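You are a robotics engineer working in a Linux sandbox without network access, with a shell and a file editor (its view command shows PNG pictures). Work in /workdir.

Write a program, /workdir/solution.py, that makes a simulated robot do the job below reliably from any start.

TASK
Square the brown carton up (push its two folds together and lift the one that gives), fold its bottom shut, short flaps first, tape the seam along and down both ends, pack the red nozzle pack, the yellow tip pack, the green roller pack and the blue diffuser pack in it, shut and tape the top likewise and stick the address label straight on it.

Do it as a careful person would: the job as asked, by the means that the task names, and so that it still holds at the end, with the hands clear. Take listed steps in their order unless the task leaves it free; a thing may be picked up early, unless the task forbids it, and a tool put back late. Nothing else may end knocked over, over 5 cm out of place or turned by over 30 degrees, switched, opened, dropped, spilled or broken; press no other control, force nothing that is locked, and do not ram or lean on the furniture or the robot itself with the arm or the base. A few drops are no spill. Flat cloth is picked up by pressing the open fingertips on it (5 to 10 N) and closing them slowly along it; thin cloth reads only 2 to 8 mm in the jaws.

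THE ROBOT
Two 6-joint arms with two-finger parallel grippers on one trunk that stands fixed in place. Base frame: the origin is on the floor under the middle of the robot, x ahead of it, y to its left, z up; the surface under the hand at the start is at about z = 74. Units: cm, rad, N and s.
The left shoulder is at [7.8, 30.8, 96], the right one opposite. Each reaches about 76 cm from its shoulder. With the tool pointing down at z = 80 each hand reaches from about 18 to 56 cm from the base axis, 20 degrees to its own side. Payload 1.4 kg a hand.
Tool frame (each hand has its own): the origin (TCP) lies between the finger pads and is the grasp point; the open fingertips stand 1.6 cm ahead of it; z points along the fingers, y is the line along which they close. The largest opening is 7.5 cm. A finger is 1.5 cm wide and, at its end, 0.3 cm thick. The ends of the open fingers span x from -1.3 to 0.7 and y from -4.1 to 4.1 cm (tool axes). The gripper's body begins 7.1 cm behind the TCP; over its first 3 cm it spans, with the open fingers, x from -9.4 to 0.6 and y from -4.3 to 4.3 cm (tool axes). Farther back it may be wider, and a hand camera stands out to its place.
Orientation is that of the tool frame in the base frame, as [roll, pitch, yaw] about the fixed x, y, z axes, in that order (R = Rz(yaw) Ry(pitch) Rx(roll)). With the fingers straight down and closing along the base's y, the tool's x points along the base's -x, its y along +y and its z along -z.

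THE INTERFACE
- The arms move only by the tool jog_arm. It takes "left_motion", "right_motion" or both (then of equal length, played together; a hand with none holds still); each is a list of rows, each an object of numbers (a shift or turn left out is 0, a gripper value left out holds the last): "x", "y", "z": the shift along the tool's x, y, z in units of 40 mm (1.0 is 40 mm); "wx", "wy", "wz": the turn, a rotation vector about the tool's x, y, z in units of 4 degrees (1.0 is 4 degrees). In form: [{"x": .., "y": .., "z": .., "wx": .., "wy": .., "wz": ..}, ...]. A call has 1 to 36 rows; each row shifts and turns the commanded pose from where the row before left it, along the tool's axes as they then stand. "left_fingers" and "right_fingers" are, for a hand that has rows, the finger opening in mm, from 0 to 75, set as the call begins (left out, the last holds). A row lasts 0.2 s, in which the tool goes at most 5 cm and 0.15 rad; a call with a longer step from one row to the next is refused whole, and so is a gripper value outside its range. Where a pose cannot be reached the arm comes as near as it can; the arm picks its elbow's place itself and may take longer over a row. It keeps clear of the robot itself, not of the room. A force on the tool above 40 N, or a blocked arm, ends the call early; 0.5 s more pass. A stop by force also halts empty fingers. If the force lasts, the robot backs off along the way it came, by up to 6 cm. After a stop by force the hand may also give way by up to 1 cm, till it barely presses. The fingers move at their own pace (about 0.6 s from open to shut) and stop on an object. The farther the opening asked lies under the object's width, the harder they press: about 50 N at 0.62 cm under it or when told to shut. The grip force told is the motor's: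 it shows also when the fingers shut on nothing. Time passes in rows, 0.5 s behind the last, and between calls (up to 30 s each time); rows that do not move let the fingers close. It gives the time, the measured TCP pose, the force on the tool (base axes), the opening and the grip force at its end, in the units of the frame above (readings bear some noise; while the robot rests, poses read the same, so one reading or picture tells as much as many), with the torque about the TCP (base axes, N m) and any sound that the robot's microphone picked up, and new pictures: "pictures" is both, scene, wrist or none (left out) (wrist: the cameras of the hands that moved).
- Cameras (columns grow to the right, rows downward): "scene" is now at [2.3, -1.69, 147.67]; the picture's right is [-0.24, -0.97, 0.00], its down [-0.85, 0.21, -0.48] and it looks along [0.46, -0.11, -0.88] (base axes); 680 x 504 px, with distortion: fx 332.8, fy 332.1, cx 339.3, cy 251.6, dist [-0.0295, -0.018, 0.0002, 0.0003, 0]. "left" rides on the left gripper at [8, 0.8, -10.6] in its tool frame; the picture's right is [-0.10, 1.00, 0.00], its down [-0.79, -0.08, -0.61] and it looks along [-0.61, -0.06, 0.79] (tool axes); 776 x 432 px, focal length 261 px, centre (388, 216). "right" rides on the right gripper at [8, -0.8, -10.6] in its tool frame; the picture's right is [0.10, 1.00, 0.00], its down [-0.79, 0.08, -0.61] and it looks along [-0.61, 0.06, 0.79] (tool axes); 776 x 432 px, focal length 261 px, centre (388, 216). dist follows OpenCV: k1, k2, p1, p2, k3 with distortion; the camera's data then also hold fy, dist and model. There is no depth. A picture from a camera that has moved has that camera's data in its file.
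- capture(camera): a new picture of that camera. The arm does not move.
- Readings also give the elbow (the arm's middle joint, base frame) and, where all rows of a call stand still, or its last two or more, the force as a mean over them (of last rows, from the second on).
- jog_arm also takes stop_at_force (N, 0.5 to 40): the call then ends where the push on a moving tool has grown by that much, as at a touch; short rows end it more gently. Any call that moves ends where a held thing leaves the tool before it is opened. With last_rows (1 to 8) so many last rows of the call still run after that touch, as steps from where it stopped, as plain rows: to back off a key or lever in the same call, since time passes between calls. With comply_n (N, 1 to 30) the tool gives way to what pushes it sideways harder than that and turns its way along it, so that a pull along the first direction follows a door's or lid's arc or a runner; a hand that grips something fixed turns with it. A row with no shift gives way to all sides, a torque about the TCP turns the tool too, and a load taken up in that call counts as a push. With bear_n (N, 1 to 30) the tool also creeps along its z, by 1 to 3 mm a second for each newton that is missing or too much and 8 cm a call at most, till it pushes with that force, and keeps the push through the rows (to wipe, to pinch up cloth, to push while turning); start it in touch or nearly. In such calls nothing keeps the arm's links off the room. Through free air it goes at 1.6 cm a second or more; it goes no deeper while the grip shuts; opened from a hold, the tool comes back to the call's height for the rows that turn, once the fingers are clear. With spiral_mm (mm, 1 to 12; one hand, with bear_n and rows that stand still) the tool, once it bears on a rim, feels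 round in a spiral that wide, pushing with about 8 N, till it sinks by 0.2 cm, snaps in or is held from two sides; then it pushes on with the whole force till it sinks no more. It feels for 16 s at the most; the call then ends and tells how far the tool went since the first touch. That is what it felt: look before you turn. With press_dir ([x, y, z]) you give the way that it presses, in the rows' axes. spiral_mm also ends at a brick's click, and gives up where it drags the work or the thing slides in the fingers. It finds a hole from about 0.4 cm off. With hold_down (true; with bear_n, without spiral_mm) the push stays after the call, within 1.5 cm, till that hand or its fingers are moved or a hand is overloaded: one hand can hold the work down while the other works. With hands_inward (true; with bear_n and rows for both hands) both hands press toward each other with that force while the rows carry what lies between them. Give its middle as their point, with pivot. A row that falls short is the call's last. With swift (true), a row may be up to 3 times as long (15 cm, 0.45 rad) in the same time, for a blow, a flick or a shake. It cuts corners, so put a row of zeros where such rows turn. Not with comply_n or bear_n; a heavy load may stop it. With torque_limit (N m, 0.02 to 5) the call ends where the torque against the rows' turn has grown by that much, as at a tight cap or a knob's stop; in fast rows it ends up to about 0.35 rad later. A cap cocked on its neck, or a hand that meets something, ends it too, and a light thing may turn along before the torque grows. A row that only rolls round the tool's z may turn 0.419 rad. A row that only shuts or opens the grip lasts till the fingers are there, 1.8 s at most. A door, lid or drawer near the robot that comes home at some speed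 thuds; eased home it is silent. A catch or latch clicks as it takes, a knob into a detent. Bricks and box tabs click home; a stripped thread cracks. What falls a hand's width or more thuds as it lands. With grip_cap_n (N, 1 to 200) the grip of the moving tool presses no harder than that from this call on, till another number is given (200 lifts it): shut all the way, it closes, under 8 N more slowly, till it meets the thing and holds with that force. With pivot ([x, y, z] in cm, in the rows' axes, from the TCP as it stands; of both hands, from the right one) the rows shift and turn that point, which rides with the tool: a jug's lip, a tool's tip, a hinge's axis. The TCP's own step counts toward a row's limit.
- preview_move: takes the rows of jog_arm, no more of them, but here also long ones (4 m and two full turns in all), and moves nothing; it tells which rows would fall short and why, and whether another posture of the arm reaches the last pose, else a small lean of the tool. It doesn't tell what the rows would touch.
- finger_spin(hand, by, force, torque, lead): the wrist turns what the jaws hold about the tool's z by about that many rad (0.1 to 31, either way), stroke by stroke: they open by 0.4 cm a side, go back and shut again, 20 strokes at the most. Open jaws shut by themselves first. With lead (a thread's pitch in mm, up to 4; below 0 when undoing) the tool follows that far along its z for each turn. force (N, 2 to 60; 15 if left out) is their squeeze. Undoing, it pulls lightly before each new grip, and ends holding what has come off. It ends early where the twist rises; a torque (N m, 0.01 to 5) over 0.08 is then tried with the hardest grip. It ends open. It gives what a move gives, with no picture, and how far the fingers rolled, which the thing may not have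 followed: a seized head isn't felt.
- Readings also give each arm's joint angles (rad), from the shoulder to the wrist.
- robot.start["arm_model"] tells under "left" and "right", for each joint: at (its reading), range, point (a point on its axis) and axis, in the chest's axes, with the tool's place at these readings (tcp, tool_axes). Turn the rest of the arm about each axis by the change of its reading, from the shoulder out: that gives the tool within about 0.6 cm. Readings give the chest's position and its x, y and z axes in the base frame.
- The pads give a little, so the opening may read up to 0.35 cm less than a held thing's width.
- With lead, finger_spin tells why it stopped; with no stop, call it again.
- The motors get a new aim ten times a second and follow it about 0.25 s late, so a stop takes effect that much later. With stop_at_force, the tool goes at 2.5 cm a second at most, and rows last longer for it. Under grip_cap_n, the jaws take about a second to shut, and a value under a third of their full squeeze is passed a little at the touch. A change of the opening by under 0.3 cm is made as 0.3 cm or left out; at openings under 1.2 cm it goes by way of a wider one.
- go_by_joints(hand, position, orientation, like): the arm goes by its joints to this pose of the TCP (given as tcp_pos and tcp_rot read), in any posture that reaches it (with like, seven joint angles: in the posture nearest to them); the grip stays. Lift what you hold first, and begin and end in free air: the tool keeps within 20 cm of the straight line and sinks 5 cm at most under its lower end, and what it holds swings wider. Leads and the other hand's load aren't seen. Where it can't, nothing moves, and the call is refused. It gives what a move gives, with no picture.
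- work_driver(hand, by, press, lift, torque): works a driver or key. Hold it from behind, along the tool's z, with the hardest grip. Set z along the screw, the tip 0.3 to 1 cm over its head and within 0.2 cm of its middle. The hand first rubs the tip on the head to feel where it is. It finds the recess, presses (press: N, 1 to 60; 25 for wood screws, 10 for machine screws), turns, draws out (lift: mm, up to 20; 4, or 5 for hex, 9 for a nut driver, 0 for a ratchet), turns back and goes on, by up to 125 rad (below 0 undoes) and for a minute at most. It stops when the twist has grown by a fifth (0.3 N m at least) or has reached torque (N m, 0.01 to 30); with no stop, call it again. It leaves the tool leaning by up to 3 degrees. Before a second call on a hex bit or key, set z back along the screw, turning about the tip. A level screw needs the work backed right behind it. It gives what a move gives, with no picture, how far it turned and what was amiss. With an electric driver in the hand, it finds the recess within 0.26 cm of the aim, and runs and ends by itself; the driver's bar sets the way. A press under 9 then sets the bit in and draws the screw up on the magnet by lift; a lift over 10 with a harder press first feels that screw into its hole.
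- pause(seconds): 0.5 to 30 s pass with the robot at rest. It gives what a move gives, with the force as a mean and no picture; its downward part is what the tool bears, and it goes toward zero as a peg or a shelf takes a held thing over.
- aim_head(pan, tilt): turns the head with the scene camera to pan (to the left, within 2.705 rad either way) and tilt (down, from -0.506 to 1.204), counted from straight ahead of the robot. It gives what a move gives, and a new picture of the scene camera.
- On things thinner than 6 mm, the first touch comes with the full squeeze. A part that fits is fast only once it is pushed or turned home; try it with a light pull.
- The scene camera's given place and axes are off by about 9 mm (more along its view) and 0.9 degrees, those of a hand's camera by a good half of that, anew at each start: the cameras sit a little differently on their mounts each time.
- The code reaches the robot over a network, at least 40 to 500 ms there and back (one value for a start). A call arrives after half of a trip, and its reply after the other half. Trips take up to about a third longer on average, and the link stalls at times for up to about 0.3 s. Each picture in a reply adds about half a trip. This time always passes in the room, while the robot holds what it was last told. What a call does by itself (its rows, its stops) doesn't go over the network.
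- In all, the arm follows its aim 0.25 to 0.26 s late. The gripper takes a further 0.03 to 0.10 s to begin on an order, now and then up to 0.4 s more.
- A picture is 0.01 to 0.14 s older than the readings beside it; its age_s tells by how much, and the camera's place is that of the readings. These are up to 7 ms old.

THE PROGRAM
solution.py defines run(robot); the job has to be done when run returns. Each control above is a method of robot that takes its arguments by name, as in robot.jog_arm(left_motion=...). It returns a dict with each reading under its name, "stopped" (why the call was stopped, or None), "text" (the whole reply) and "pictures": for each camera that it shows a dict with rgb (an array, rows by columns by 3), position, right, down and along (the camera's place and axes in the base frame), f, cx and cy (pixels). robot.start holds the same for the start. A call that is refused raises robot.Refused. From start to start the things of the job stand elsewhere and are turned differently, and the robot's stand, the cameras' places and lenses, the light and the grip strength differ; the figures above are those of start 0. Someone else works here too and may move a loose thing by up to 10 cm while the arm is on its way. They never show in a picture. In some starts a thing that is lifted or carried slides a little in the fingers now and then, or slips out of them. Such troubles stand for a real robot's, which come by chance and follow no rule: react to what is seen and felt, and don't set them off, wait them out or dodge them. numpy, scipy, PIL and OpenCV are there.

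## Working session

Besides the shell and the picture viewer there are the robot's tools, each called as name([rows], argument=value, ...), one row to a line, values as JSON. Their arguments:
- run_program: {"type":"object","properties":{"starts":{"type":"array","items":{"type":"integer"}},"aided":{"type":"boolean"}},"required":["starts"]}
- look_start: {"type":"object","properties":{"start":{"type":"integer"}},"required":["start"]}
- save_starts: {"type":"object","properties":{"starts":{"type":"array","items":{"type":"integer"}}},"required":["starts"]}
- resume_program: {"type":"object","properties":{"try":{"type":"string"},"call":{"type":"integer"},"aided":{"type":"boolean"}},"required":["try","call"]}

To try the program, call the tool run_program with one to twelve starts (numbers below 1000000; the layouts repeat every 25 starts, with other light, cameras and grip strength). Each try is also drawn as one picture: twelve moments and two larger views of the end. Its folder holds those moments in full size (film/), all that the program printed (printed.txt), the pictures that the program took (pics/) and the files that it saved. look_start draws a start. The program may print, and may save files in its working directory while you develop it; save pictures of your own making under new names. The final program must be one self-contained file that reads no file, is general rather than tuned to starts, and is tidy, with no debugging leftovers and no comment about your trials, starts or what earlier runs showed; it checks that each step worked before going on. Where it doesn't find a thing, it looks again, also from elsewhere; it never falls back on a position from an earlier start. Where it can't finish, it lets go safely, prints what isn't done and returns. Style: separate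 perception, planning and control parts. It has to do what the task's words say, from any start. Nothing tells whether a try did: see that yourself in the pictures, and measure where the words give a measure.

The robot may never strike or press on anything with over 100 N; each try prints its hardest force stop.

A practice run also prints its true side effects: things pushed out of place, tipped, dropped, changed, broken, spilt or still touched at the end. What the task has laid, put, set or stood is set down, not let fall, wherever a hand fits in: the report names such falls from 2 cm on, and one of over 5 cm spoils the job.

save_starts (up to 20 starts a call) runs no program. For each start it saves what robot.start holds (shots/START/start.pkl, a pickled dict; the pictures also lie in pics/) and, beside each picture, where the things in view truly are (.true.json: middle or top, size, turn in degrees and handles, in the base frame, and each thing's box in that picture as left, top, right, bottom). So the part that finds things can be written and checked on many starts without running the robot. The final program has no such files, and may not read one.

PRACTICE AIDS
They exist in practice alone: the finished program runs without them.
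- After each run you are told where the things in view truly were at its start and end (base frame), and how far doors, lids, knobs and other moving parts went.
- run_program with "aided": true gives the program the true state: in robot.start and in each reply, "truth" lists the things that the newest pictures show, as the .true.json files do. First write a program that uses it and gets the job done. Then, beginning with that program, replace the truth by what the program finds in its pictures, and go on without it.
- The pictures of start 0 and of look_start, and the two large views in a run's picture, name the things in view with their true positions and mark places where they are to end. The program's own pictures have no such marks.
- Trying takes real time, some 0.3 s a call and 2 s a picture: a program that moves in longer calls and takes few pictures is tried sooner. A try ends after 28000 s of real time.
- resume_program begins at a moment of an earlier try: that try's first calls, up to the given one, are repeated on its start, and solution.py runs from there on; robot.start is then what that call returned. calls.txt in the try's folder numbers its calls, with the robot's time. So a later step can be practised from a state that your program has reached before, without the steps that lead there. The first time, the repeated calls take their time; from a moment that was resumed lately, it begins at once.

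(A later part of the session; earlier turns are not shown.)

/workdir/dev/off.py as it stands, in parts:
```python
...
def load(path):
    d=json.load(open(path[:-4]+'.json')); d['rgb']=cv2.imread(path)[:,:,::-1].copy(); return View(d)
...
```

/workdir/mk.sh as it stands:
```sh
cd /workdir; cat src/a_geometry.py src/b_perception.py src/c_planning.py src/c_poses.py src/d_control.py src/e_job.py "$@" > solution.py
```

```bash
cd /workdir; cat src/b_perception.py
```

```text
# =====================================================================================================================
# Perception: colours as compared with the bare table, and known shapes fitted to their outlines.
# =====================================================================================================================

Fit = namedtuple("Fit", "values misfit seen")

# For each colour: the range of its hue and the strength from which a pixel counts as of that colour.
COLOURS = {"card": (-76, -36, 0.21), "red": (-30, 15, 0.4), "yellow": (-100, -71, 0.35), "green": (-170, -120, 0.3),
           "blue": (100, 155, 0.28), "gun": (-72, 15, 0.36), "tape": (-72, -40, 0.6)}
TOP_VIEW = np.stack(np.meshgrid(np.arange(15.0, 100.0, 0.2), np.arange(-90.0, 70.0, 0.2), indexing="ij"), axis=-1)


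class View:
    """A picture with the camera that took it. Balls that cover the robot mark where things may be hidden."""

    def __init__(self, picture, mount=np.zeros(6), hiding=()):
        axes = Rotation.from_matrix(np.column_stack([picture["right"], picture["down"], picture["along"]])).as_matrix()
        self.rgb = np.asarray(picture["rgb"])
        self.position = np.array(picture["position"], float) + axes @ mount[:3]
        self.R = axes @ turned_by(mount[3:])
        self.K = np.array([[picture["f"], 0, picture["cx"]], [0, picture.get("fy", picture["f"]), picture["cy"]], [0, 0, 1.0]])
        self.distortion = np.array(picture.get("dist", np.zeros(5)), float)
        self.hidden = np.zeros(self.rgb.shape[:2], np.uint8)
        for ball in hiding:
            depth = (ball[:3] - self.position) @ self.R[:, 2]
            if depth > 3.0:
                radius = self.K[0, 0] * (ball[3] + 1.5) * norm(ball[:3] - self.position) / depth ** 2
                cv2.circle(self.hidden, tuple(np.clip(self.project(ball[:3]), -9999, 9999).astype(int).tolist()), int(radius), 1, -1)

    def project(self, points):
        local = (np.asarray(points, float) - self.position) @ self.R
        x, y = (local[..., k] / np.maximum(local[..., 2], 0.1) for k in (0, 1))
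        k1, k2, p1, p2, k3 = self.distortion
        r2 = np.minimum(x * x + y * y, 2.5)
        gain = 1 + r2 * (k1 + r2 * (k2 + r2 * k3))
        bent = np.stack([x * gain + 2 * p1 * x * y + p2 * (r2 + 2 * x * x), y * gain + 2 * p2 * x * y + p1 * (r2 + 2 * y * y)], -1)
        return bent * np.diag(self.K)[:2] + self.K[:2, 2]

    def rays(self, pixels):
        pixels = np.asarray(pixels, float)
        flat = cv2.undistortPoints(pixels.reshape(-1, 1, 2), self.K, self.distortion).reshape(-1, 2)
        return (np.column_stack([flat, np.ones(len(flat))]) @ self.R.T).reshape(pixels.shape[:-1] + (3,))

    def at_height(self, pixels, z):
        rays = self.rays(pixels)
        return self.position + rays * ((z - self.position[2]) / np.minimum(rays[..., 2], -1e-3))[..., None]

    def sample(self, image, points):
        """An image's values where these points are seen; zero outside the picture."""
        pixels = self.project(points).astype(np.float32).reshape(-1, points.shape[-2], 2)
        values = cv2.remap(image.astype(np.float32), pixels[..., 0], pixels[..., 1], cv2.INTER_LINEAR)
        return values.reshape(points.shape[:-1] + image.shape[2:])

    def from_above(self, image, z):
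        return self.sample(image, np.dstack([TOP_VIEW, np.full(TOP_VIEW.shape[:2], z)]))

    def tones(self):
        """Hue, strength of colour and lightness of every pixel, as compared with the bare table."""
        logs = np.log(cv2.GaussianBlur(self.rgb.astype(np.float32), (0, 0), 0.6) + 4.0)
        rows, columns = np.mgrid[0:logs.shape[0]:6, 0:logs.shape[1]:6]
        x, y, _ = self.at_height(np.dstack([columns, rows]), TABLE).transpose(2, 0, 1)
        near = logs[rows, columns]
        grey = np.ptp(near, axis=2) < 0.3
        table = near[grey & (x > 35) & (x < 78) & (y > -55) & (y < 45)]
        table = table if len(table) > 100 else near[grey]
        table = table[table[:, 1] > np.percentile(table[:, 1], 75) - 0.45]
        red, green, blue = (logs - np.median(table, axis=0)).transpose(2, 0, 1)
        return np.degrees(np.arctan2(blue - green, red - green)), np.hypot(blue - green, red - green), green

    def coloured(self, colour):
        """How surely (0 to 1) each pixel is of a colour."""
        hue, strength, light = self.tones
        if colour == "white":
            return np.clip((light - 0.1) / 0.2, 0, 1) * (strength < 0.35)
        low, high, least = COLOURS[colour]
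        return np.clip((strength / least - 0.6) / 0.8, 0, 1) * ((hue > low) & (hue < high) & (light > -1.8))

    def evidence(self, *colours):
        """For each pixel: up to 1 where it has one of the colours, down to -1 where it shows something else."""
        evidence = 2 * np.max([self.coloured(colour) for colour in colours], axis=0) - 1
        return np.where(self.hidden, np.maximum(evidence, 0), evidence).astype(np.float32)

    def patches(self, mask, z, least, most):
        """Middles of the patches of a mask that cover between least and most square cm at a height, largest first."""
        count, names, stats, middles = cv2.connectedComponentsWithStats(mask.astype(np.uint8))
        found = []
        for k in range(1, count):
            p, right, below = self.at_height(middles[k] + vec(0, 0, 1, 0, 0, 1).reshape(3, 2), z)
            area = stats[k, cv2.CC_STAT_AREA] * norm(np.cross(right - p, below - p))
            if least < area < most:
                found.append((area, p))
        return [p for _, p in sorted(found, key=lambda patch: -patch[0])]


def fit_outline(view, evidence, shape, guesses, steps, margin=4.0):
    """Fits the values of a shape (values -> convex sets of points) so that its outline holds most of the evidence."""
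    steps = np.asarray(steps, float)
    points = np.vstack([part for guess in guesses for part in shape(guess)])
    pixels = view.project(points)
    border = margin * view.K[0, 0] / norm(points.mean(axis=0) - view.position)
    low = np.maximum(pixels.min(axis=0) - border, 0).astype(int)
    high = np.minimum(pixels.max(axis=0) + border, evidence.shape[::-1]).astype(int)
    if (high - low).min() < 8:
        return Fit(np.array(guesses[0], float), 1.0, 0.0)
    zoom = 360.0 / (high - low).max()
    field = cv2.resize(evidence[low[1]:high[1], low[0]:high[0]], None, fx=zoom, fy=zoom, interpolation=cv2.INTER_LINEAR)

    def outline(values):
        mask = np.zeros(field.shape, np.uint8)
        for part in shape(values):
            hull = cv2.convexHull(((view.project(part) - low + 0.5) * zoom - 0.5).astype(np.float32))
            cv2.fillConvexPoly(mask, np.round(np.clip(hull, -9999, 9999) * 16).astype(np.int32), 1, cv2.LINE_8, 4)
        return mask

    def held(values):
        return cv2.sumElems(cv2.copyTo(field, outline(values)))[0]

    first = np.array(max(guesses, key=held), float)
    size = max(outline(first).sum(), 1)
    best = np.zeros(len(steps))
    for reach in (1.0, -0.5, 0.25):
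        simplex = best + np.vstack([0 * best, reach * np.eye(len(steps))])
        best = optimize.minimize(lambda u: 2e-4 * u @ u - held(first + u * steps) / size, best, method="Nelder-Mead",
                                 options={"initial_simplex": simplex, "xatol": 0.03, "fatol": 1e-3, "maxfev": 70 * len(steps)}).x
    mask = outline(first + best * steps)
    inside, around = field[mask > 0], field[(cv2.distanceTransform(1 - mask, cv2.DIST_L2, 3) < 0.5 * zoom * border) & (mask == 0)]
    size = max(len(inside), 1)
    return Fit(first + best * steps, ((inside < -0.5).sum() + (around > 0.5).sum()) / size, (inside > 0.5).sum() / size)


def calibrate_head(pictures):
    """The scene camera's offset on its mount, from corners on the table that it sees at several poses of the head."""
    level = TABLE + 1.5
    views = [View(picture) for picture in pictures]
    tops = [view.from_above(cv2.cvtColor(view.rgb, cv2.COLOR_RGB2GRAY), level).astype(np.uint8) for view in views]
    region = (TOP_VIEW[..., 0] > 22) & (TOP_VIEW[..., 0] < 72) & (TOP_VIEW[..., 1] > -55) & (TOP_VIEW[..., 1] < 40)
    marks = cv2.goodFeaturesToTrack(tops[0], 120, 0.01, 8, mask=region.astype(np.uint8), blockSize=5)
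    pixels, known = [], []
    for view, top in zip(views, tops):
        top = np.clip(top * (np.median(tops[0][region & (top > 0)]) / np.median(top[region & (top > 0)])), 0, 255).astype(np.uint8)
        there, _, _ = cv2.calcOpticalFlowPyrLK(tops[0], top, marks, None, winSize=(17, 17), maxLevel=2)
        back, _, _ = cv2.calcOpticalFlowPyrLK(top, tops[0], there, None, winSize=(17, 17), maxLevel=2)
        pixels.append(view.project(np.column_stack([TOP_VIEW[0, 0] + 0.2 * there[:, 0, ::-1], np.full(len(marks), level)])))
        within = ((pixels[-1] > 12) & (pixels[-1] < vec(*view.rgb.shape[1::-1]) - 12)).all(axis=1)
        known.append(within & (np.linalg.norm(back - marks, axis=2)[:, 0] < 0.4))
    known = np.array(known, float)[..., None]

    def spread(values):
        return (values - (values * known).sum(axis=0) / np.maximum(known.sum(axis=0), 1)) * known / 0.06

    def misses(mount):
        mounted = [View(picture, mount) for picture in pictures]
        place, above = (np.array([view.at_height(seen, z)[:, :2] for view, seen in zip(mounted, pixels)]) for z in (level, level + 1))
        apart, slope = spread(place), spread(above - place)
        height = -(apart * slope).sum(axis=(0, 2)) / ((slope ** 2).sum(axis=(0, 2)) + 0.25)
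        return np.r_[(apart + slope * height[:, None]).ravel(), height / 2.0, mount[:3] / 1.0, mount[3:] / 0.02]

    return optimize.least_squares(misses, np.zeros(6), loss="cauchy", x_scale=[1, 1, 1, 0.01, 0.01, 0.01]).x


def find_table(view):
    """The table's top as a block, as far as it matters."""
    _, strength, light = view.tones
    bare = view.from_above((strength < 0.13) & (np.abs(light + 0.05) < 0.27), TABLE) > 0.5
    bare = cv2.morphologyEx((bare & (TOP_VIEW[..., 0] > 18.5) & (TOP_VIEW[..., 0] < 72)).astype(np.uint8), cv2.MORPH_OPEN, np.ones((7, 7)))
    count, names = cv2.connectedComponents(bare)
    middle = np.bincount(names[(TOP_VIEW[..., 0] > 40) & (np.abs(TOP_VIEW[..., 1] + 15) < 35)], minlength=count)
    (x, y), (depth, length), yaw = cv2.minAreaRect(TOP_VIEW[names == 1 + middle[1:].argmax()].astype(np.float32))
    depth, length = (depth, length) if abs(wrap(yaw, 180)) < 45 else (length, depth)
    return block_on(on_table(x, y, wrap(yaw, 90)), (depth + 20.0, length, 0.0), x=10.0)


def find_leaflet(view, table):
    """A block over the leaflet that stands at the back of the table, or None."""
    _, strength, light = view.tones
    paper = view.from_above((strength > 0.07) & (strength < 0.25) & (light > 0.05), TABLE) > 0.5
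    local = np.abs((TOP_VIEW - table.centre[:2]) @ table.R[:2, :2])
    paper &= (local[..., 1] < table.half[1]) & (TOP_VIEW[..., 0] > 55) & (TOP_VIEW[..., 0] < 90)
    paper = cv2.morphologyEx(cv2.morphologyEx(paper.astype(np.uint8), cv2.MORPH_CLOSE, np.ones((15, 15))), cv2.MORPH_OPEN, np.ones((7, 7)))
    count, names, stats, _ = cv2.connectedComponentsWithStats(paper)
    wide = [k for k in range(1, count) if stats[k, cv2.CC_STAT_WIDTH] > 100]
    if not wide:
        return None
    points = TOP_VIEW[names == max(wide, key=lambda k: stats[k, cv2.CC_STAT_AREA])]
    yaw = max(range(-45, 46, 2), key=lambda a: np.sum(points @ rot_z(a)[:2, 0] < np.min(points @ rot_z(a)[:2, 0]) + 1.0))
    local = points @ rot_z(yaw)[:2, :2]
    foot = local[local[:, 0] < local[:, 0].min() + 3.0]
    x, y, _ = rot_z(yaw) @ vec(foot[:, 0].min(), (foot[:, 1].min() + foot[:, 1].max()) / 2, 0)
    return block_on(on_table(x, y, yaw), (20.0, max(np.ptp(foot[:, 1]), 42.0), 27.0), x=10.0)


def cylinder(middle, radius, half):
    around = np.radians(np.arange(0, 360, 20))
    return middle + np.vstack([np.column_stack([radius * np.cos(around), radius * np.sin(around), 0 * around + z]) for z in (-half, half)])


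def flat_shape(values):
    return [corners(flat_block(on_table(*values)))]


def tube_shape(values):
    """The carton lying as a tube; the fourth value is the angle at which its short walls stand."""
    frame, lean = on_table(*values[:3]), values[3]
    section = [(y + up * 15.0 * cos(180 - lean), up * (0.7 + 15.0 * sin(lean))) for y in (-HALF_LENGTH, HALF_LENGTH) for up in (0, 1)]
    return [np.array([spot(frame, x, y, z) for x in (-HALF_TUBE, HALF_TUBE) for y, z in section])]


def lying_shape(values):
    return [corners(block_on(on_table(*values), (BOTTOM_UP, 2 * HALF_LENGTH, 2 * HALF_WIDTH)))]


def standing_shape(top):
    """The carton with its upper flaps shutting at top; after its place come these flaps' angles."""
    def shape(values):
        frame = on_table(*values[:3])
        parts = [corners(box_block(frame, top - 0.3 * (len(values) > 3)))]
        for flap, angle in zip(FLAPS, np.minimum(values[3:], 90)):
            root = flap.out * flap.half + UP * (top + flap.rise)
            edge = root + FLAP * (UP * cos(angle) - flap.out * sin(angle))
            parts.append(np.array([spot(frame, *(point + np.cross(UP, flap.out) * end)) for point in (root, edge) for end in (-flap.reach, flap.reach)]))
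        return parts
    return shape


def pack_shape(name):
    return lambda values: [corners(block_on(on_table(*values), PACKS[name]))]


def label_shape(values):
    frame = on_table(*values)
    return [np.array([spot(frame, x * LABEL_LENGTH / 2, y * LABEL_WIDTH / 2, FEEDER_HEIGHT) for x in (-1, 1) for y in (-1, 1)])]


def gun_shape(values):
    frame = on_table(*values)
    parts = cylinder(GUN_ROLL, ROLL_RADIUS, TAPE_WIDTH / 2), corners(GUN_HANDLE)
    return [spot(frame, 0, 0, GUN_HEIGHT) + part @ frame.R.T for part in parts]


def search(view, evidence, shape, middles, yaws, more=(), more_steps=()):
    """The best fit of a shape whose first part is seen at one of the middles, in any of the yaws."""
    fits = []
    for middle in middles:
        guesses = []
        for yaw in yaws:
            centre = shape((0.0, 0.0, yaw, *more))[0].mean(axis=0)
            guesses.append((*(view.at_height(view.project(middle), centre[2]) - centre)[:2], yaw, *more))
        fits.append(fit_outline(view, evidence, shape, guesses, (1.0, 1.0, 5.0, *more_steps)))
    return min(fits, key=lambda fit: fit.misfit, default=Fit(None, 1.0, 0.0))


def card_middles(view, table):
    card = cv2.morphologyEx((view.coloured("card") > 0.5).astype(np.uint8), cv2.MORPH_CLOSE, np.ones((5, 5)))
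    return [p for p in view.patches(card, TABLE + 5.0, 250, 2500) if within(table, p, -5.0)][:2]


def find_flat_carton(view, table):
    """The flat carton; the slots between its flaps tell its two ends apart."""
    fit = search(view, view.evidence("card"), flat_shape, card_middles(view, table), range(0, 180, 10))
    if fit.values is None:
        return fit
    frame = on_table(*fit.values)

    def slot(y):
        lines = np.array([[spot(frame, x * end, y + d, 1.0) for x in np.arange(6.0, 12.0, 0.5) for end in (-1, 1)] for d in np.arange(-1, 1.1, 0.2)])
        return view.sample(view.tones[2], lines).mean(axis=1).min()

    if slot(FLAT_MIDDLE - 3.5) < slot(FLAT_MIDDLE + 3.5):
        return fit._replace(values=vec(*spot(frame, 0, 2 * FLAT_MIDDLE, 0)[:2], wrap(fit.values[2] + 180)))
    return fit._replace(values=vec(*fit.values[:2], wrap(fit.values[2])))


def filled_in(mask):
    """A mask with each of its patches made convex."""
    filled = np.zeros(mask.shape, np.uint8)
    for contour in cv2.findContours(mask.astype(np.uint8), cv2.RETR_EXTERNAL, cv2.CHAIN_APPROX_SIMPLE)[0]:
        cv2.fillConvexPoly(filled, cv2.convexHull(contour), 1)
    return filled


def pack_evidence(view, name):
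    """A pack's colour and the white print that borders on it, as evidence and as a mask."""
    colour, white = view.coloured(name) > 0.5, view.coloured("white") > 0.5
    _, prints, stats, _ = cv2.connectedComponentsWithStats(white.astype(np.uint8))
    beside = np.unique(prints[white & (cv2.dilate(colour.astype(np.uint8), np.ones((5, 5))) > 0)])
    white = np.isin(prints, beside[stats[beside, cv2.CC_STAT_AREA] < 2 * colour.sum()])
    filled = filled_in(cv2.morphologyEx((colour | white).astype(np.uint8), cv2.MORPH_CLOSE, np.ones((3, 3))))
    return np.maximum(view.evidence(name), 2.0 * (white | cv2.erode(filled, np.ones((3, 3)))) - 1).astype(np.float32), filled


def find_pack(view, name, table, taken=()):
    """A pack that lies on the table, outside the blocks that other things take."""
    evidence, filled = pack_evidence(view, name)
    middles = [p for p in view.patches(filled, TABLE + 2.0, 8, 140) if within(table, p) and clearance(np.r_[p, 0][None], taken) > 0]
    return search(view, evidence, pack_shape(name), middles[:3], range(0, 180, 12))


def find_gun(view, table):
    middles = [p for p in view.patches(filled_in(view.coloured("tape") > 0.5), TABLE + GUN_HEIGHT, 60, 250) if within(table, p)]
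    return search(view, view.evidence("gun"), gun_shape, middles[:3], range(-180, 180, 8))


def label_evidence(view):
    bright = cv2.morphologyEx(np.clip((view.tones[2] + 0.4) / 0.6, 0, 1), cv2.MORPH_CLOSE, np.ones((5, 5)))
    return 2 * bright.astype(np.float32) - 1


def find_label(view, table):
    """The label: a white patch with the dark feeder around it."""
    white = cv2.morphologyEx((view.coloured("white") > 0.5).astype(np.uint8), cv2.MORPH_CLOSE, np.ones((5, 5)))
    middles = [p for p in view.patches(white, TABLE + FEEDER_HEIGHT, 50, 130) if within(table, p)]
    return search(view, label_evidence(view), label_shape, middles[:4], range(-80, 81, 10))


# A state of the carton: its shape, the expected further values of that shape, the block that it takes at a frame, and a
# height at which its ends are firm enough to be squeezed.
Form = namedtuple("Form", "shape more solid firm", defaults=[8.4])
FLAT = Form(flat_shape, (), flat_block)
LYING = Form(lying_shape, (), lambda frame: block_on(frame, (BOTTOM_UP, 2 * HALF_LENGTH, 2 * HALF_WIDTH)))


def tube_form(lean):
    over = -SHORT_WALL * cos(lean)
    return Form(tube_shape, (lean,), lambda frame: block_on(frame, (2 * HALF_TUBE, 2 * HALF_LENGTH + abs(over), 0.7 + SHORT_WALL * sin(lean)), y=over / 2))


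def standing_form(top, folded=0):
    """The standing box with so many of its upper flaps folded."""
    angles = tuple(flap.rest * (number < folded) for number, flap in enumerate(FLAPS))
    return Form(standing_shape(top), angles, lambda frame: box_block(frame, top + FLAP * cos(min(angles))), top / 2 + 3.2)


def shut_form(top):
    return Form(standing_shape(top), (), lambda frame: box_block(frame, top), top / 2 + 3.2)


def trusted(fit):
    return fit.misfit < 0.14 and fit.seen > 0.45


def find_carton(view, table, form, near):
    """The carton in a form, where it is expected or else anywhere."""
    card = cv2.morphologyEx((view.coloured("card") > 0.5).astype(np.uint8), cv2.MORPH_CLOSE, np.ones((3, 3)))
    holes = np.zeros(card.shape, np.uint8)
    cv2.drawContours(holes, cv2.findContours(card, cv2.RETR_EXTERNAL, cv2.CHAIN_APPROX_SIMPLE)[0], -1, 1, -1)
    evidence = np.maximum(view.evidence("card"), 2.0 * cv2.erode(holes, np.ones((3, 3))) - 1).astype(np.float32)
    evidence[cv2.dilate(view.coloured("tape").astype(np.float32), np.ones((3, 3))) > 0.9] = 0.0
    steps, yaw = (10.0,) * len(form.more), yaw_of(near.R)
    fit = fit_outline(view, evidence, form.shape, [(*near.p[:2], yaw, *form.more)], (1.0, 1.0, 4.0, *steps))
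    if trusted(fit):
        return fit
    if form is FLAT:
        return find_flat_carton(view, table)
    return search(view, evidence, form.shape, card_middles(view, table), yaw + np.arange(-80, 90, 10), form.more, steps)


def find_pack_below(view, name, near):
    """A pack as a hand's camera sees it, between the dark fingers."""
    evidence, _ = pack_evidence(view, name)
    evidence = np.where(view.tones[2] < -1.0, np.maximum(evidence, 0), evidence)
    guesses = [(near.p[0] + x, near.p[1] + y, yaw_of(near.R)) for x in (-1.5, 0, 1.5) for y in (-1.5, 0, 1.5)]
    return fit_outline(view, evidence, pack_shape(name), guesses, (0.7, 0.7, 5.0), 2.0)


def find_roller(view, gun):
    """The gun in the hand, near a pose; the first two values tell how far its roller is off along x and y."""
    strip = np.vstack([cylinder(GUN_ROLLER, ROLLER_RADIUS, TAPE_WIDTH / 2), [(7.5, -2.2, z) for z in (-2.4, 2.4)]])
    parts = strip, cylinder(GUN_ROLL, ROLL_RADIUS, TAPE_WIDTH / 2), corners(GUN_HANDLE)

    def shape(values):
        turned = rot_x(values[2]) @ rot_y(values[3]) @ gun.R
        return [spot(gun, *GUN_ROLLER) + vec(*values[:2], 0) + (part - GUN_ROLLER) @ turned.T for part in parts]

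    guesses = [(x, y, 0, 0) for x in (-2, 0, 2) for y in (-2, 0, 2)]
    return fit_outline(view, view.evidence("gun"), shape, guesses, (0.8, 0.8, 3.0, 3.0), 1.5)


def find_roller_end(view, box, place):
    """The roller on the box's top, near a place in the box's frame, by its black end; the values tell how far it is off."""
    disc = cylinder(np.zeros(3), 0.7, 0.0)[:18:2] @ rot_y(90).T
    offsets = np.array([(x, y, 0.0) for x in np.arange(-2.5, 2.55, 0.1) for y in np.arange(-1.6, 1.7, 0.2)])
    black = np.clip(-view.tones[2] - 0.6, 0, 1) * (view.tones[1] < 0.6)
    on, beyond = (view.sample(black, box.p + (place + offsets[:, None] + disc - AHEAD * out) @ box.R.T).mean(axis=1) for out in (2.8, 3.8))
    contrast = on - beyond - 0.03 * np.linalg.norm(offsets, axis=1)
    return Fit(offsets[contrast.argmax()], beyond[contrast.argmax()], on[contrast.argmax()])


def top_face(view, solid):
    """What the top of a box shows: its "open" inside, a "taped" seam or "plain" card."""
    _, strength, light = view.tones
    lines = np.array([[solid.centre + solid.R @ (solid.half * (x, y, 1)) for y in np.linspace(-0.7, 0.7, 15)] for x in np.linspace(-0.7, 0.7, 15)])
    if np.median(view.sample(light, lines)) < -0.25:
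        return "open"
    strips = np.median(view.sample(strength, lines), axis=1)
    return "taped" if np.sort(strips[3:-3])[-3] > 1.3 * np.median(strips) else "plain"


def taped_share(view, box, top):
    """How much of the seam shows tape on both of its sides, and how far (cm) the tape runs down the end that faces the robot."""
    _, strength, _ = view.tones

    def stronger(points, beside):
        return view.sample(strength, np.array(points)) > 1.3 * np.median(view.sample(strength, np.array(beside)))

    along = np.arange(-10.5, 10.6, 0.5)
    seam = stronger([[spot(box, x, y, top) for y in along] for x in (-0.8, 0.8)], [[spot(box, x, y, top) for y in along] for x in (-6, 6)])
    down = np.arange(0.5, 7.1, 0.5)
    end = stronger([[spot(box, 0, HALF_LENGTH, top - z) for z in down]], [[spot(box, x, HALF_LENGTH, top - z) for z in down] for x in (-5.5, 5.5)])
    return seam.all(axis=0).mean(), 0.5 * end.sum()


def find_stuck_label(view, box):
    """The label on the box's top; the values are its place and yaw."""
    def shape(values):
        return [label_shape(values)[0] + UP * (UPRIGHT - FEEDER_HEIGHT)]

    white = cv2.morphologyEx(view.coloured("white"), cv2.MORPH_CLOSE, np.ones((5, 5)))
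    guesses = [(*spot(box, x, y, 0)[:2], yaw_of(box.R) - 90 + turn) for x in (-2, 0, 2) for y in (-3, 0, 3) for turn in (-20, 0, 20)]
    return fit_outline(view, (2 * white - 1).astype(np.float32), shape, guesses, (0.7, 0.7, 4.0), 2.0)


class Bench:
    """Where the things were last seen."""

    def __init__(self):
        self.table = self.label = self.gun = self.carton = None
        self.form, self.leaflet, self.packs = FLAT, [], {}

    def solid(self):
        return self.form.solid(self.carton)

    def fixtures(self):
        return [*self.leaflet, feeder_block(self.label)]

    def blocks(self, *without):
        """The blocks that all things take, but for those named."""
        if self.carton is None:
            return [block((60.0, 0.0, TABLE + 5.0), 0.0, (80.0, 180.0, 10.0))]
        things = {"carton": [self.solid()], "gun": gun_blocks(self.gun) if self.gun else [],
                  **{name: [block_on(frame, PACKS[name])] for name, frame in self.packs.items()}}
        return self.fixtures() + [part for name, parts in things.items() if name not in without for part in parts]
```

```bash
cd /workdir; cat dev/wrap.py; cat tr.sh; cat mkdev.py; cat sc.py; wc -l runs/083_start0/trace.txt
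```

```text
# ---------------------------------------------------------------- development wrapper
import pickle, sys, base64, traceback, time as _time
np.set_printoptions(precision=1, suppress=True, linewidth=200)
STOP_AFTER = None
RESUME = None
FORMS = {id(FLAT): ("FLAT",), id(LYING): ("LYING",)}
_KEEP = []
def _described(f):
    def g(*a):
        form = f(*a); _KEEP.append(form); FORMS[id(form)] = (f.__name__, a); return form
    return g
tube_form, standing_form, shut_form = _described(tube_form), _described(standing_form), _described(shut_form)
_trace = open("trace.txt", "w")
def note(*a):
    print(*a, file=_trace, flush=True)
def _chain():
    f, names = sys._getframe(2), []
    while f:
        n = f.f_code.co_name
        if n not in ("send", "<genexpr>", "<lambda>", "attempt", "run", "<module>", "call", "_attempt", "_w", "<listcomp>", "<dictcomp>") and "solution" in f.f_code.co_filename: names.append(n)
        f = f.f_back
    return "<".join(names[:4])
def _short(name):
    name = name.replace("brown carton", "C").replace("address ", "").replace("red tape ", "")
    if "flap" in name: w = name.split(); return w[1][0] + w[2][0].upper()
    if "left wall" in name: return "th"
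    if "pack" in name: return name.split()[0]
    return name
class Proxy:
    def __init__(s, robot):
        s.robot, s.start, s.Refused, s.n, s.T, s.log, s.pics, s.shown, s.cpu = robot, robot.start, robot.Refused, 0, {}, [], 0, {}, _time.process_time()
        s.arms = None; s.t = 0
    def __getattr__(s, name):
        def call(**k):
            cpu = _time.process_time() - s.cpu
            try: x = getattr(s.robot, name)(**k)
            except s.Refused as e:
                note("REFUSED", _chain(), e); raise
            s.cpu = _time.process_time()
            s.n += 1; s.t = x.get("time_s", s.t)
            line = "#%d %.0f %s%s" % (s.n, s.t, _chain(), " cpu%.0f" % cpu if cpu > 3 else "")
            if x.get("pictures"): s.pics += len(x["pictures"]); line += " PIC"
            for h in SIDES:
                if h + "_motion" in k:
                    line += " %s%s F%s g%.1f" % (h[0].upper(), np.array(x[h + "_tcp_pos"]), np.round(x[h + "_contact_force"]).astype(int), x[h + "_finger_gap"])
            if x.get("stopped"): line += " STOPPED " + str(x["stopped"])
            if "out of reach" in x.get("text", ""): line += " SHORT"
            if x.get("heard"): line += " HEARD " + str(x["heard"])
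            for t in x.get("truth") or []:
                key = _short(t["name"]); s.T[key] = t
                if "wall" in key or "inside" in key: continue
                v = np.array([t["now"] / 3.0]) if "now" in t else np.r_[np.array(t.get("centre", t.get("top"))) * 3, t.get("yaw", 0) / 2, t.get("tilt", 0) / 2]
                if key not in s.shown or np.abs(v - s.shown[key]).max() > 1:
                    s.shown[key] = v
                    line += " | %s=%s" % (key, "%.0f" % t["now"] if "now" in t else "%s,%.0f,t%.0f" % (np.array(t.get("centre", t.get("top"))), t.get("yaw", 0), t.get("tilt", 0)))
            note(re.sub(r"\[ +", "[", re.sub(r" +", " ", line)))
            s.log.append((s.n, name, _chain(), {k: v for k, v in x.items() if k != "pictures"}, s.arms and {h: tuple(a) for h, a in s.arms.aim.items()}))
            return x
        return call
def true_box(proxy):
    t = proxy.T["C"]; return np.array(t["centre"]), t["yaw"], t["tilt"]
def _frame(f): return "(%.1f,%.1f,%.0f)" % (f.p[0], f.p[1], yaw_of(f.R))
_expect = expect
def expect(c, t):
    if not c: note("TROUBLE", t, "@", sys._getframe(1).f_code.co_name, "<", sys._getframe(2).f_code.co_name)
    return _expect(c, t)
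def _logged(name):
    f = globals()[name]
    def _w(*a, **k):
        r = f(*a, **k)
        note("   ", name, k.get("name", a[1] if len(a) > 1 and isinstance(a[1], str) else ""), "%s misfit %.2f seen %.2f" % (r.values, r.misfit, r.seen) if isinstance(r, Fit) else r)
        return r
    globals()[name] = _w
for _n in ("find_carton", "find_flat_carton", "find_pack", "find_gun", "find_label", "find_pack_below", "find_roller", "taped_share", "find_stuck_label", "top_face", "find_roller_end"):
    _logged(_n)
def _plain(x):
    if isinstance(x, Form): return ("@form", FORMS[id(x)])
    if isinstance(x, tuple) and hasattr(x, "_fields"): return ("@nt", type(x).__name__, [_plain(v) for v in x])
    if isinstance(x, np.ndarray): return ("@np", x.tolist(), x.shape)
    if isinstance(x, (list, tuple)): return ("@" + type(x).__name__, [_plain(v) for v in x])
    if isinstance(x, dict): return ("@dict", {k: _plain(v) for k, v in x.items()})
    if isinstance(x, np.generic): return x.item()
    return x
def _full(x):
    if not isinstance(x, tuple): return x
    if x[0] == "@form": return globals()[x[1][0]](*x[1][1]) if len(x[1]) > 1 else globals()[x[1][0]]
    if x[0] == "@nt": return globals()[x[1]](*[_full(v) for v in x[2]])
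    if x[0] == "@np": return np.array(x[1], float).reshape(x[2])
    if x[0] == "@dict": return {k: _full(v) for k, v in x[1].items()}
    return {"@list": list, "@tuple": tuple}[x[0]](_full(v) for v in x[1])
def _state(job):
    skip = ("arms", "eyes", "bench", "robot", "reply")
    return _plain({k: {a: b for a, b in vars(o).items() if a not in skip and not callable(b)} for k, o in (("job", job), ("arms", job.arms), ("eyes", job.eyes), ("bench", job.bench))})
def run(robot):
    proxy = Proxy(robot); job = Job(proxy); proxy.arms = job.arms
    steps, first, states = job.steps(), 0, {}
    if RESUME:
        first, proxy.n, state, reply = pickle.loads(base64.b64decode(RESUME))
        for k, o in (("job", job), ("arms", job.arms), ("eyes", job.eyes), ("bench", job.bench)): vars(o).update(_full(state)[k])
        job.arms.reply = reply
    result = "DONE"
    def keep(key, number):
        states[key] = (number, proxy.n, _state(job), {k: v for k, v in job.arms.reply.items() if k not in ("pictures", "truth")})
        pickle.dump(states, open("states.pkl", "wb"))
    attempt = job.attempt
    def _attempt(step, *a, **k):
        keep("c%d" % proxy.n, -1); note("--- attempt", step.__name__, "at call", proxy.n); return attempt(step, *a, **k)
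    job.attempt = _attempt; steps = job.steps(); job.keep = lambda: (keep("c%d" % proxy.n, -1), note("--- kept at call", proxy.n))
    if "experiment" in globals(): steps, first = [("experiment", lambda: experiment(job, proxy))], 0
    try:
        for number, (name, step) in list(enumerate(steps))[first:]:
            note("=== STEP", number, name, "at call", proxy.n)
            keep(number, number)
            if STOP_AFTER is not None and number > STOP_AFTER: result = "HALTED before " + name; break
            try: step()
            except Trouble as trouble:
                result = "FAILED %s: %s" % (name, trouble)
                with contextlib.suppress(Trouble): job.free_hands()
                break
            if name.startswith('finding'):
                b = job.bench
                note("    table", corners(b.table)[:, 0].min(), corners(b.table)[:, 1].max(), "leaflet", [l.centre for l in b.leaflet], "mount", job.eyes.mount * vec(10, 10, 10, 1000, 1000, 1000))
    except Exception:
        result = "CRASH " + traceback.format_exc()
    note(result); _trace.close()
    pickle.dump(proxy.log, open("log.pkl", "wb"))
    troubles = [l.strip()[8:] for l in open("trace.txt") if l.startswith("TROUBLE")]
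    print(result, "| %.0f s, %d calls, %d pics |" % (proxy.t, proxy.n, proxy.pics), troubles)
#!/bin/bash
# tr.sh run_start from to [width]  : trace lines between call numbers, without pictures/parking
f=$(ls -d /workdir/runs/$1*| head -1)/trace.txt
awk -v a=$2 -v b=$3 '/^#/{n=substr($1,2)+0} n>=a&&n<=b' $f | grep -v "^#[0-9]* [0-9]* \(picture\|hand\)<[a-z_<]* PIC$" | grep -v "travel<park<[^|]*$" | sed -e 's/move<//; s/ misfit / m/; s/ seen / s/' | cut -c1-${4:-200}
#!/usr/bin/env python3
# mkdev.py [stop_after] [run step|cNN|nNN] [extras]
import sys,glob,pickle,base64,subprocess
subprocess.run(['sh','/workdir/mk.sh','dev/wrap.py']+sys.argv[4:])
t=open('/workdir/solution.py').read()
if len(sys.argv)>1 and sys.argv[1]!='-': t=t.replace('STOP_AFTER = None','STOP_AFTER = '+sys.argv[1])
if len(sys.argv)>3 and sys.argv[2]!='-':
    d=glob.glob(f'/workdir/runs/{sys.argv[2]}*')[0]; S=pickle.load(open(d+'/states.pkl','rb')); key=sys.argv[3]
    if key[0]=='n':
        n=int(key[1:]); L={e[0]:e for e in pickle.load(open(d+'/log.pkl','rb'))}
        s=list(max((s for s in S.values() if s[1]<=n),key=lambda s:s[1])); s[1]=n
        k=max(k for k in L if k<=n and 'left_tcp_pos' in L[k][3]); s[3]={a:b for a,b in L[k][3].items() if a!='truth'}
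        aim=L[min(n+1,max(L))][4]
        s[2][1]['arms'][1]['aim']=('@dict',{h:('@nt','Pose',[('@np',v.tolist(),v.shape) for v in a]) for h,a in aim.items()})
        s[2][1]['eyes'][1]['head']=None
    else: s=S[int(key) if key.isdigit() else key]
    t=t.replace('RESUME = None','RESUME = '+repr(base64.b64encode(pickle.dumps(tuple(s),2)).decode())); print('resume',d,'call',s[1])
open('/workdir/solution.py','w').write(t); compile(t,'solution.py','exec')
#!/usr/bin/env python3
# usage: sc.py run cam cols scale x0,y0,x1,y1 [indices...]
import sys,glob,cv2
from tools_mont import montage
d=glob.glob('/workdir/runs/%03d_*'%int(sys.argv[1]))[0]
fs=sorted(glob.glob(d+'/pics/*_%s.png'%sys.argv[2])) if sys.argv[2]!='film' else sorted(glob.glob(d+'/film/*.png'))
if len(sys.argv)>6: fs=[fs[int(i)] for i in sys.argv[6:]]
ims=[]
for f in fs:
    im=cv2.imread(f)
    if sys.argv[2] in('left','right'): im=cv2.rotate(im,cv2.ROTATE_180)
    if sys.argv[5]!='-':
        x0,y0,x1,y1=map(int,sys.argv[5].split(',')); im=im[y0:y1,x0:x1]
    k=float(sys.argv[4]); im=cv2.resize(im,None,fx=k,fy=k,interpolation=cv2.INTER_CUBIC if k>1 else cv2.INTER_AREA)
    cv2.putText(im,f.split('/')[-1][:-4],(4,14),cv2.FONT_HERSHEY_SIMPLEX,0.45,(0,255,255),1); ims.append(im)
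montage(ims,int(sys.argv[3]),'/workdir/v/m.png')
131 runs/083_start0/trace.txt
```

```bash
cd /workdir; ./tr.sh 083_start0 20 200 230
```

```text
#20 40 settle<take_pack<clear_away L[43.3 -3.6 81.4] F[-3 2 0] g7.5
    find_pack_below red [43.3 -3.7 98.4] m0.03 s1.00
#22 43 take_pack<clear_away<square_up L[43.5 -3.7 76.5] F[0 1 1] g7.5
#23 46 grip<take_pack<clear_away L[43.4 -3.8 76.3] F[-1 1 0] g5.4
#24 47 take_pack<clear_away<square_up L[42.9 -3.3 80.3] F[5 -5 -3] g5.4 | red=[42.7 -3.3 79.3],99,t2
#25 50 travel<put_pack<clear_away L[40.7 27.6 80.9] F[3 0 -2] g5.4 | red=[40.6 27.3 80.4],92,t1
#26 52 put_pack<clear_away<square_up L[41.1 27.5 76.2] F[1 0 0] g5.4 | red=[41. 27.2 75.7],91,t1
#27 54 grip<let_go<put_pack L[41. 27.5 76.2] F[1 0 -1] g7.4
#28 56 put_pack<clear_away<square_up L[41.1 27.4 81.6] F[2 0 -2] g7.4
#29 62 travel<approach<square_up L[41.4 -17.9 80.3] F[3 -4 -1] g0.0 R[49. -41. 80.5] F[-3 0 1] g0.0 | gun=[64.2 -64.5 76.9],35,t0
    find_carton  [ 43.3 -23.1  19.3] m0.00 s0.84
#31 66 drag<square_up L[40.4 -16.9 76.3] F[-1 2 10] g0.0 R[48.1 -40.7 76.8] F[-5 1 12] g0.0 | C=[44. -23.5 74.2],-70,t0
#32 70 drag<square_up L[42.8 -2.6 76. ] F[2 -3 5] g0.0 R[41.3 -28.2 76.8] F[3 -2 5] g0.0 | C=[44. -11.2 74.2],-90,t0
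#33 72 drag<square_up L[42.5 -2.5 79.7] F[0 1 -1] g0.0 R[41.2 -28.3 80.5] F[2 1 -3] g0.0
    find_carton  [ 43.8 -10.9   1.1] m0.01 s0.89
#35 78 travel<approach<open_out L[42.6 2.9 78. ] F[-1 0 0] g0.0 R[43.7 -40.5 78.2] F[-4 4 2] g0.0
#36 79 settle<approach<open_out R[43.6 -40.5 78.1] F[-1 1 0] g0.6
    find_carton  [ 43.8 -11.    0.8] m0.01 s0.97
#38 82 open_out<square_up L[42.7 2.7 75.3] F[-5 4 8] g0.0 R[43.7 -40.5 75.2] F[-3 1 4] g0.6
#39 85 open_out<square_up L[42.9 1.1 75.7] F[-2 4 3] g0.0 R[43.9 -38.1 75.4] F[2 -6 1] g0.6 | C=[44.1 -10.4 74.2],-90,t0
#40 89 open_out<square_up L[42.8 1.1 75.5] F[-2 9 8] g0.0 R[43.8 -37.6 78. ] F[1 -8 -1] g0.6 | C=[44. -10.4 74.9],-90,t4
#41 92 open_out<square_up L[42.8 1. 75.6] F[0 9 6] g0.0 R[42.9 -35.3 83.1] F[1 -10 3] g0.6 | C=[43.8 -10.4 74.2],-91,t0 | th=34
#42 99 bend_over<open_out<square_up L[43.2 4.6 76.6] F[0 -2 2] g0.0 R[43.5 -12.9 86.5] F[1 -3 6] g0.6 | C=[43.7 -11. 74.5],-89,t1 | yellow=[44.5 14.4 75.4],-85,t0 | th=135
#43 120 pause<bend_over<open_out<square_up
#44 123 bend_over<open_out<square_up R[43.8 -30.9 91.6] F[-3 2 0] g0.6 | th=92
#45 123 picture<scene<find<see_carton PIC | rT=-0 | rB=-0
    find_carton  [ 43.3 -10.9   0.7  91.7] m0.02 s0.97
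=== STEP 2 standing it bottom up at call 45
--- attempt stand_bottom_up at call 45
    find_carton  [ 43.3 -10.8   0.8  91.5] m0.02 s0.97
#47 132 travel<approach<squeeze_along L[39.2 4.9 82.6] F[0 0 0] g0.0 R[39.5 -26.1 82.9] F[0 2 3] g0.0
    find_carton  [ 43.3 -10.8   0.9  91.5] m0.02 s0.97
#49 134 squeeze_along<roll_box<stand_bottom_up L[39. 1.5 83.2] F[-1 5 0] g0.0 R[39.3 -22.9 82.9] F[0 -5 -2] g0.0 | C=[43.5 -10.6 74.2],-90,t0
#50 142 squeeze_along<roll_box<stand_bottom_up L[42.9 9.2 91. ] F[-3 2 1] g0.0 R[43.4 -15.1 91.2] F[-3 -3 -1] g0.0 | C=[34.9 -3.2 86.9],-86,t90 | th=86
#51 144 squeeze_along<roll_box<stand_bottom_up L[44. 9.2 90.4] F[-5 1 1] g0.0 R[44.3 -15.2 90.6] F[-6 -1 -1] g0.0 | C=[35.4 -3.2 86.6],-85,t90
#52 145 squeeze_along<roll_box<stand_bottom_up L[44.2 12.4 90.1] F[-3 0 0] g0.0 R[44.4 -18.2 90.5] F[-3 0 -1] g0.0
    find_carton  [43.3 -2.5  2.1  3.4 -4.8  2.5 -2.2] m0.03 s0.97
    top_face  open
=== STEP 3 folding its bottom shut at call 54
--- attempt fold_flap at call 54
#55 152 travel<approach<fold_flap L[42.7 12.9 97.8] F[-2 0 -1] g0.0 R[44.1 -18.1 90.5] F[3 0 0] g0.0
#56 153 settle<approach<fold_flap L[42.7 12.9 98.1] F[-3 0 -2] g0.0
    find_carton  [43.3 -2.4  3.5  6.1 -7.   2.5 -1.3] m0.04 s0.97
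#58 156 fold_flap<fold L[42.7 10. 98.3] F[1 1 1] g0.0 R[43.9 -15. 90.8] F[0 -1 0] g0.0 | C=[35.3 -2.3 86.6],-84,t90 | lB=3 | rB=4
#59 157 fold_flap<fold L[42.8 8.7 97.8] F[0 1 2] g0.0 R[43.9 -14.5 90.9] F[0 -2 0] g0.0 | C=[32.4 -3.2 86.6],-68,t90 | th=70
#60 158 fold_flap<fold L[42.8 8.3 97.5] F[3 2 5] g0.0 R[44.1 -14.1 91. ] F[2 -2 1] g0.0 | C=[32.2 -2.8 86.6],-65,t90 | th=65
#61 160 fold_flap<fold L[42.7 7.9 95.9] F[2 2 4] g0.0 R[44.1 -14.1 91. ] F[2 -1 0] g0.0
#62 161 fold_flap<fold L[42.7 7.2 94.9] F[0 2 3] g0.0 R[44.1 -14.3 91. ] F[0 -1 0] g0.0 | th=58
#63 162 fold_flap<fold L[42.8 6.2 93.9] F[-2 5 4] g0.0 R[44.3 -14.9 91.1] F[-1 -1 1] g0.0 | C=[32.4 -2.2 86.6],-63,t90 | rB=8 | th=51
#64 164 fold_flap<fold L[43.1 6. 93.9] F[-7 7 5] g0.0 R[44.5 -15.5 91.1] F[0 -4 1] g0.0 | C=[32.8 -2.1 86.6],-64,t90 | bB=-4
#65 166 fold_flap<fold L[43.3 5.3 92.7] F[-6 9 8] g0.0 R[44.6 -15.5 91.1] F[0 -3 1] g0.0 | C=[33.7 -1.5 86.6],-63,t90 | th=40
#66 167 fold_flap<fold L[43.4 5.4 92.7] F[-1 8 17] g0.0 R[44.5 -15.5 91.1] F[1 -2 2] g0.0 | lB=6 | fB=-3
#67 169 fold_flap<fold L[44. 5.4 92.1] F[-6 10 22] g0.0 R[44.5 -15.5 91.1] F[0 -2 2] g0.0
#68 170 fold_flap<fold L[44.2 5.2 92.1] F[-4 9 25] g0.0 R[44.5 -15.5 91.1] F[0 -2 1] g0.0
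#69 172 pause<fold_flap<fold
#70 175 fold_flap<fold L[42.8 11.7 97.2] F[1 -1 0] g0.0 R[44. -17.2 91. ] F[0 1 0] g0.0 | C=[32.8 -5.2 86.6],-62,t90 | rB=2 | lB=2 | th=64
    find_carton  [41.8 -5.4 29.7  8.8 -7.1 10.4  4.2] m0.11 s0.85
TROUBLE the left flap is not folded @ fold_flap < attempt
#72 177 free_hands<fold L[42.6 11.7 97. ] F[-4 1 -1] g0.0 R[44. -17.1 91. ] F[-5 0 -1] g0.0
    find_gun  [ 64.1 -64.3  35. ] m0.04 s0.96
    find_label  [73.5 -6.6  3.6] m0.04 s0.98
    find_pack red [40.9 27.3 90.7] m0.00 s0.92
    find_pack yellow [44.4 14.7 94.9] m0.00 s0.96
    find_pack green None m1.00 s0.00
    find_pack blue [54.3 15.6 33. ] m0.07 s0.82
    find_pack green None m1.00 s0.00
    find_pack green [63.3  6.4 94.5] m0.66 s0.25
    find_carton  [42.2 -6.2 57.8 13.1 14.8  4.9  9.2] m0.17 s0.89
    find_carton  [40.7 -3.5 28.8  4.4 -4.2  9.6  2.3] m0.16 s0.86
    find_carton  [42.2 -7.  58.4  6.5 17.4  0.7 10.4] m0.17 s0.89
TROUBLE the carton is not sas it should be @ see_carton < attempt
#81 197 free_hands L[20. 50.1 97.7] F[0 1 2] g0.0 R[20.3 -50. 97.8] F[0 1 1] g0.0
FAILED folding its bottom shut: the carton is not sas it should be
```

```bash
cd /workdir; cat > dev/walls.py <<'E'
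import sys,pickle,glob,numpy as np
np.set_printoptions(precision=1,suppress=True,linewidth=200)
d=sorted(glob.glob('/workdir/runs/'+sys.argv[1]+'*'),key=len)[0]
L=pickle.load(open(d+'/log.pkl','rb'))
a,b=int(sys.argv[2]),int(sys.argv[3])
for n,name,ch,x,aim in L:
    if a<=n<=b and x.get('truth'):
        s=''
        for t in x['truth']:
            if 'carton' in t['name']:
                if len(sys.argv)>4: print(t)
                else: s+=' %s:%s'%(t['name'].replace('brown carton','').strip()[:22], {k:(np.round(v,1).tolist()) for k,v in t.items() if k in('centre','top','yaw','now')})
        print(n,s)
E
python3 dev/walls.py 083_start0 58 58 1 | cut -c1-330; ls runs/083_start0 runs/083_start0/film
```

```text
{'name': 'brown carton', 'centre': [35.3, -2.3, 86.6], 'size': [22.0, 10.1, 0.4], 'yaw': -84.0, 'tilt': 90, 'foot_top_z': [81.6, 91.7]}
{'name': 'brown carton inside', 'top': [43.0, -1.5, 91.1], 'size': [20.8, 13.8], 'yaw': -84.0}
{'name': 'brown carton left bottom flap', 'centre': [41.9, 8.7, 95.1], 'handles': [[44.3, 8.6, 98.1]], 'moves': 'turns', 'axis': [1.0, 0.01, 0.0], 'pivot': [41.9, 8.9, 91.3], 'now': 3.1, 'shut_open': [90.0, 0.0]}
{'name': 'brown carton right wall', 'centre': [44.2, -13.4, 86.6], 'moves': 'turns', 'axis': [0.0, 0.0, 1.0], 'pivot': [36.6, -13.3, 86.6], 'now': 84.6, 'shut_open': [90.0, 0.0]}
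{'name': 'brown carton right bottom flap', 'centre': [44.1, -13.1, 95.1], 'handles': [[41.7, -12.9, 98.1]], 'moves': 'turns', 'axis': [-1.0, -0.01, 0.0], 'pivot': [44.1, -13.4, 91.3], 'now': 3.9, 'shut_open': [90.0, 0.0]}
{'name': 'brown carton left wall', 'centre': [41.9, 8.9, 86.6], 'moves': 'turns', 'axis': [0.0, 0.0, 1.0], 'pivot': [49.4, 8.8, 86.6], 'now': 84.6, 'shut_open': [90.0, 0.0]}
{'name': 'brown carton right top flap', 'centre': [44.1, -13.4, 78.2], 'handles': [[44.1, -13.4, 75.2]], 'moves': 'turns', 'axis': [1.0, 0.01, 0.0], 'pivot': [44.1, -13.4, 82.0], 'now': -0.0, 'shut_open': [90.0, 0.0]}
{'name': 'brown carton front bottom flap', 'centre': [35.3, -2.3, 95.5], 'handles': [[35.0, 1.2, 98.5]], 'moves': 'turns', 'axis': [-0.1, 0.99, 0.0], 'pivot': [35.3, -2.3, 91.7], 'now': 0.1, 'shut_open': [90.0, 0.0]}
{'name': 'brown carton back bottom flap', 'centre': [50.7, -2.1, 95.5], 'handles': [[51.1, -5.7, 98.5]], 'moves': 'turns', 'axis': [0.1, -0.99, 0.0], 'pivot': [50.7, -2.1, 91.7], 'now': 0.0, 'shut_open': [90.0, 0.0]}
{'name': 'brown carton back wall', 'centre': [50.7, -2.1, 86.6], 'moves': 'turns', 'axis': [0.0, 0.0, 1.0], 'pivot': [51.6, -13.1, 86.6], 'now': 95.4, 'shut_open': [90.0, 0.0]}
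{'name': 'brown carton back top flap', 'centre': [50.7, -2.1, 77.8], 'handles': [[50.6, -2.1, 74.8]], 'moves': 'turns', 'axis': [-0.1, 0.99, 0.0], 'pivot': [50.7, -2.1, 81.6], 'now': 0.6, 'shut_open': [90.0, 0.0]}
58 
runs/083_start0:
calls.txt
film
film.png
log.pkl
pics
printed.txt
solution.py
states.pkl
trace.txt

runs/083_start0/film:
00_0s.png
01_11s.png
02_15s.png
03_33s.png
04_52s.png
05_72s.png
06_91s.png
07_124s.png
08_146s.png
09_176s.png
10_189s.png
11_198s.png
```

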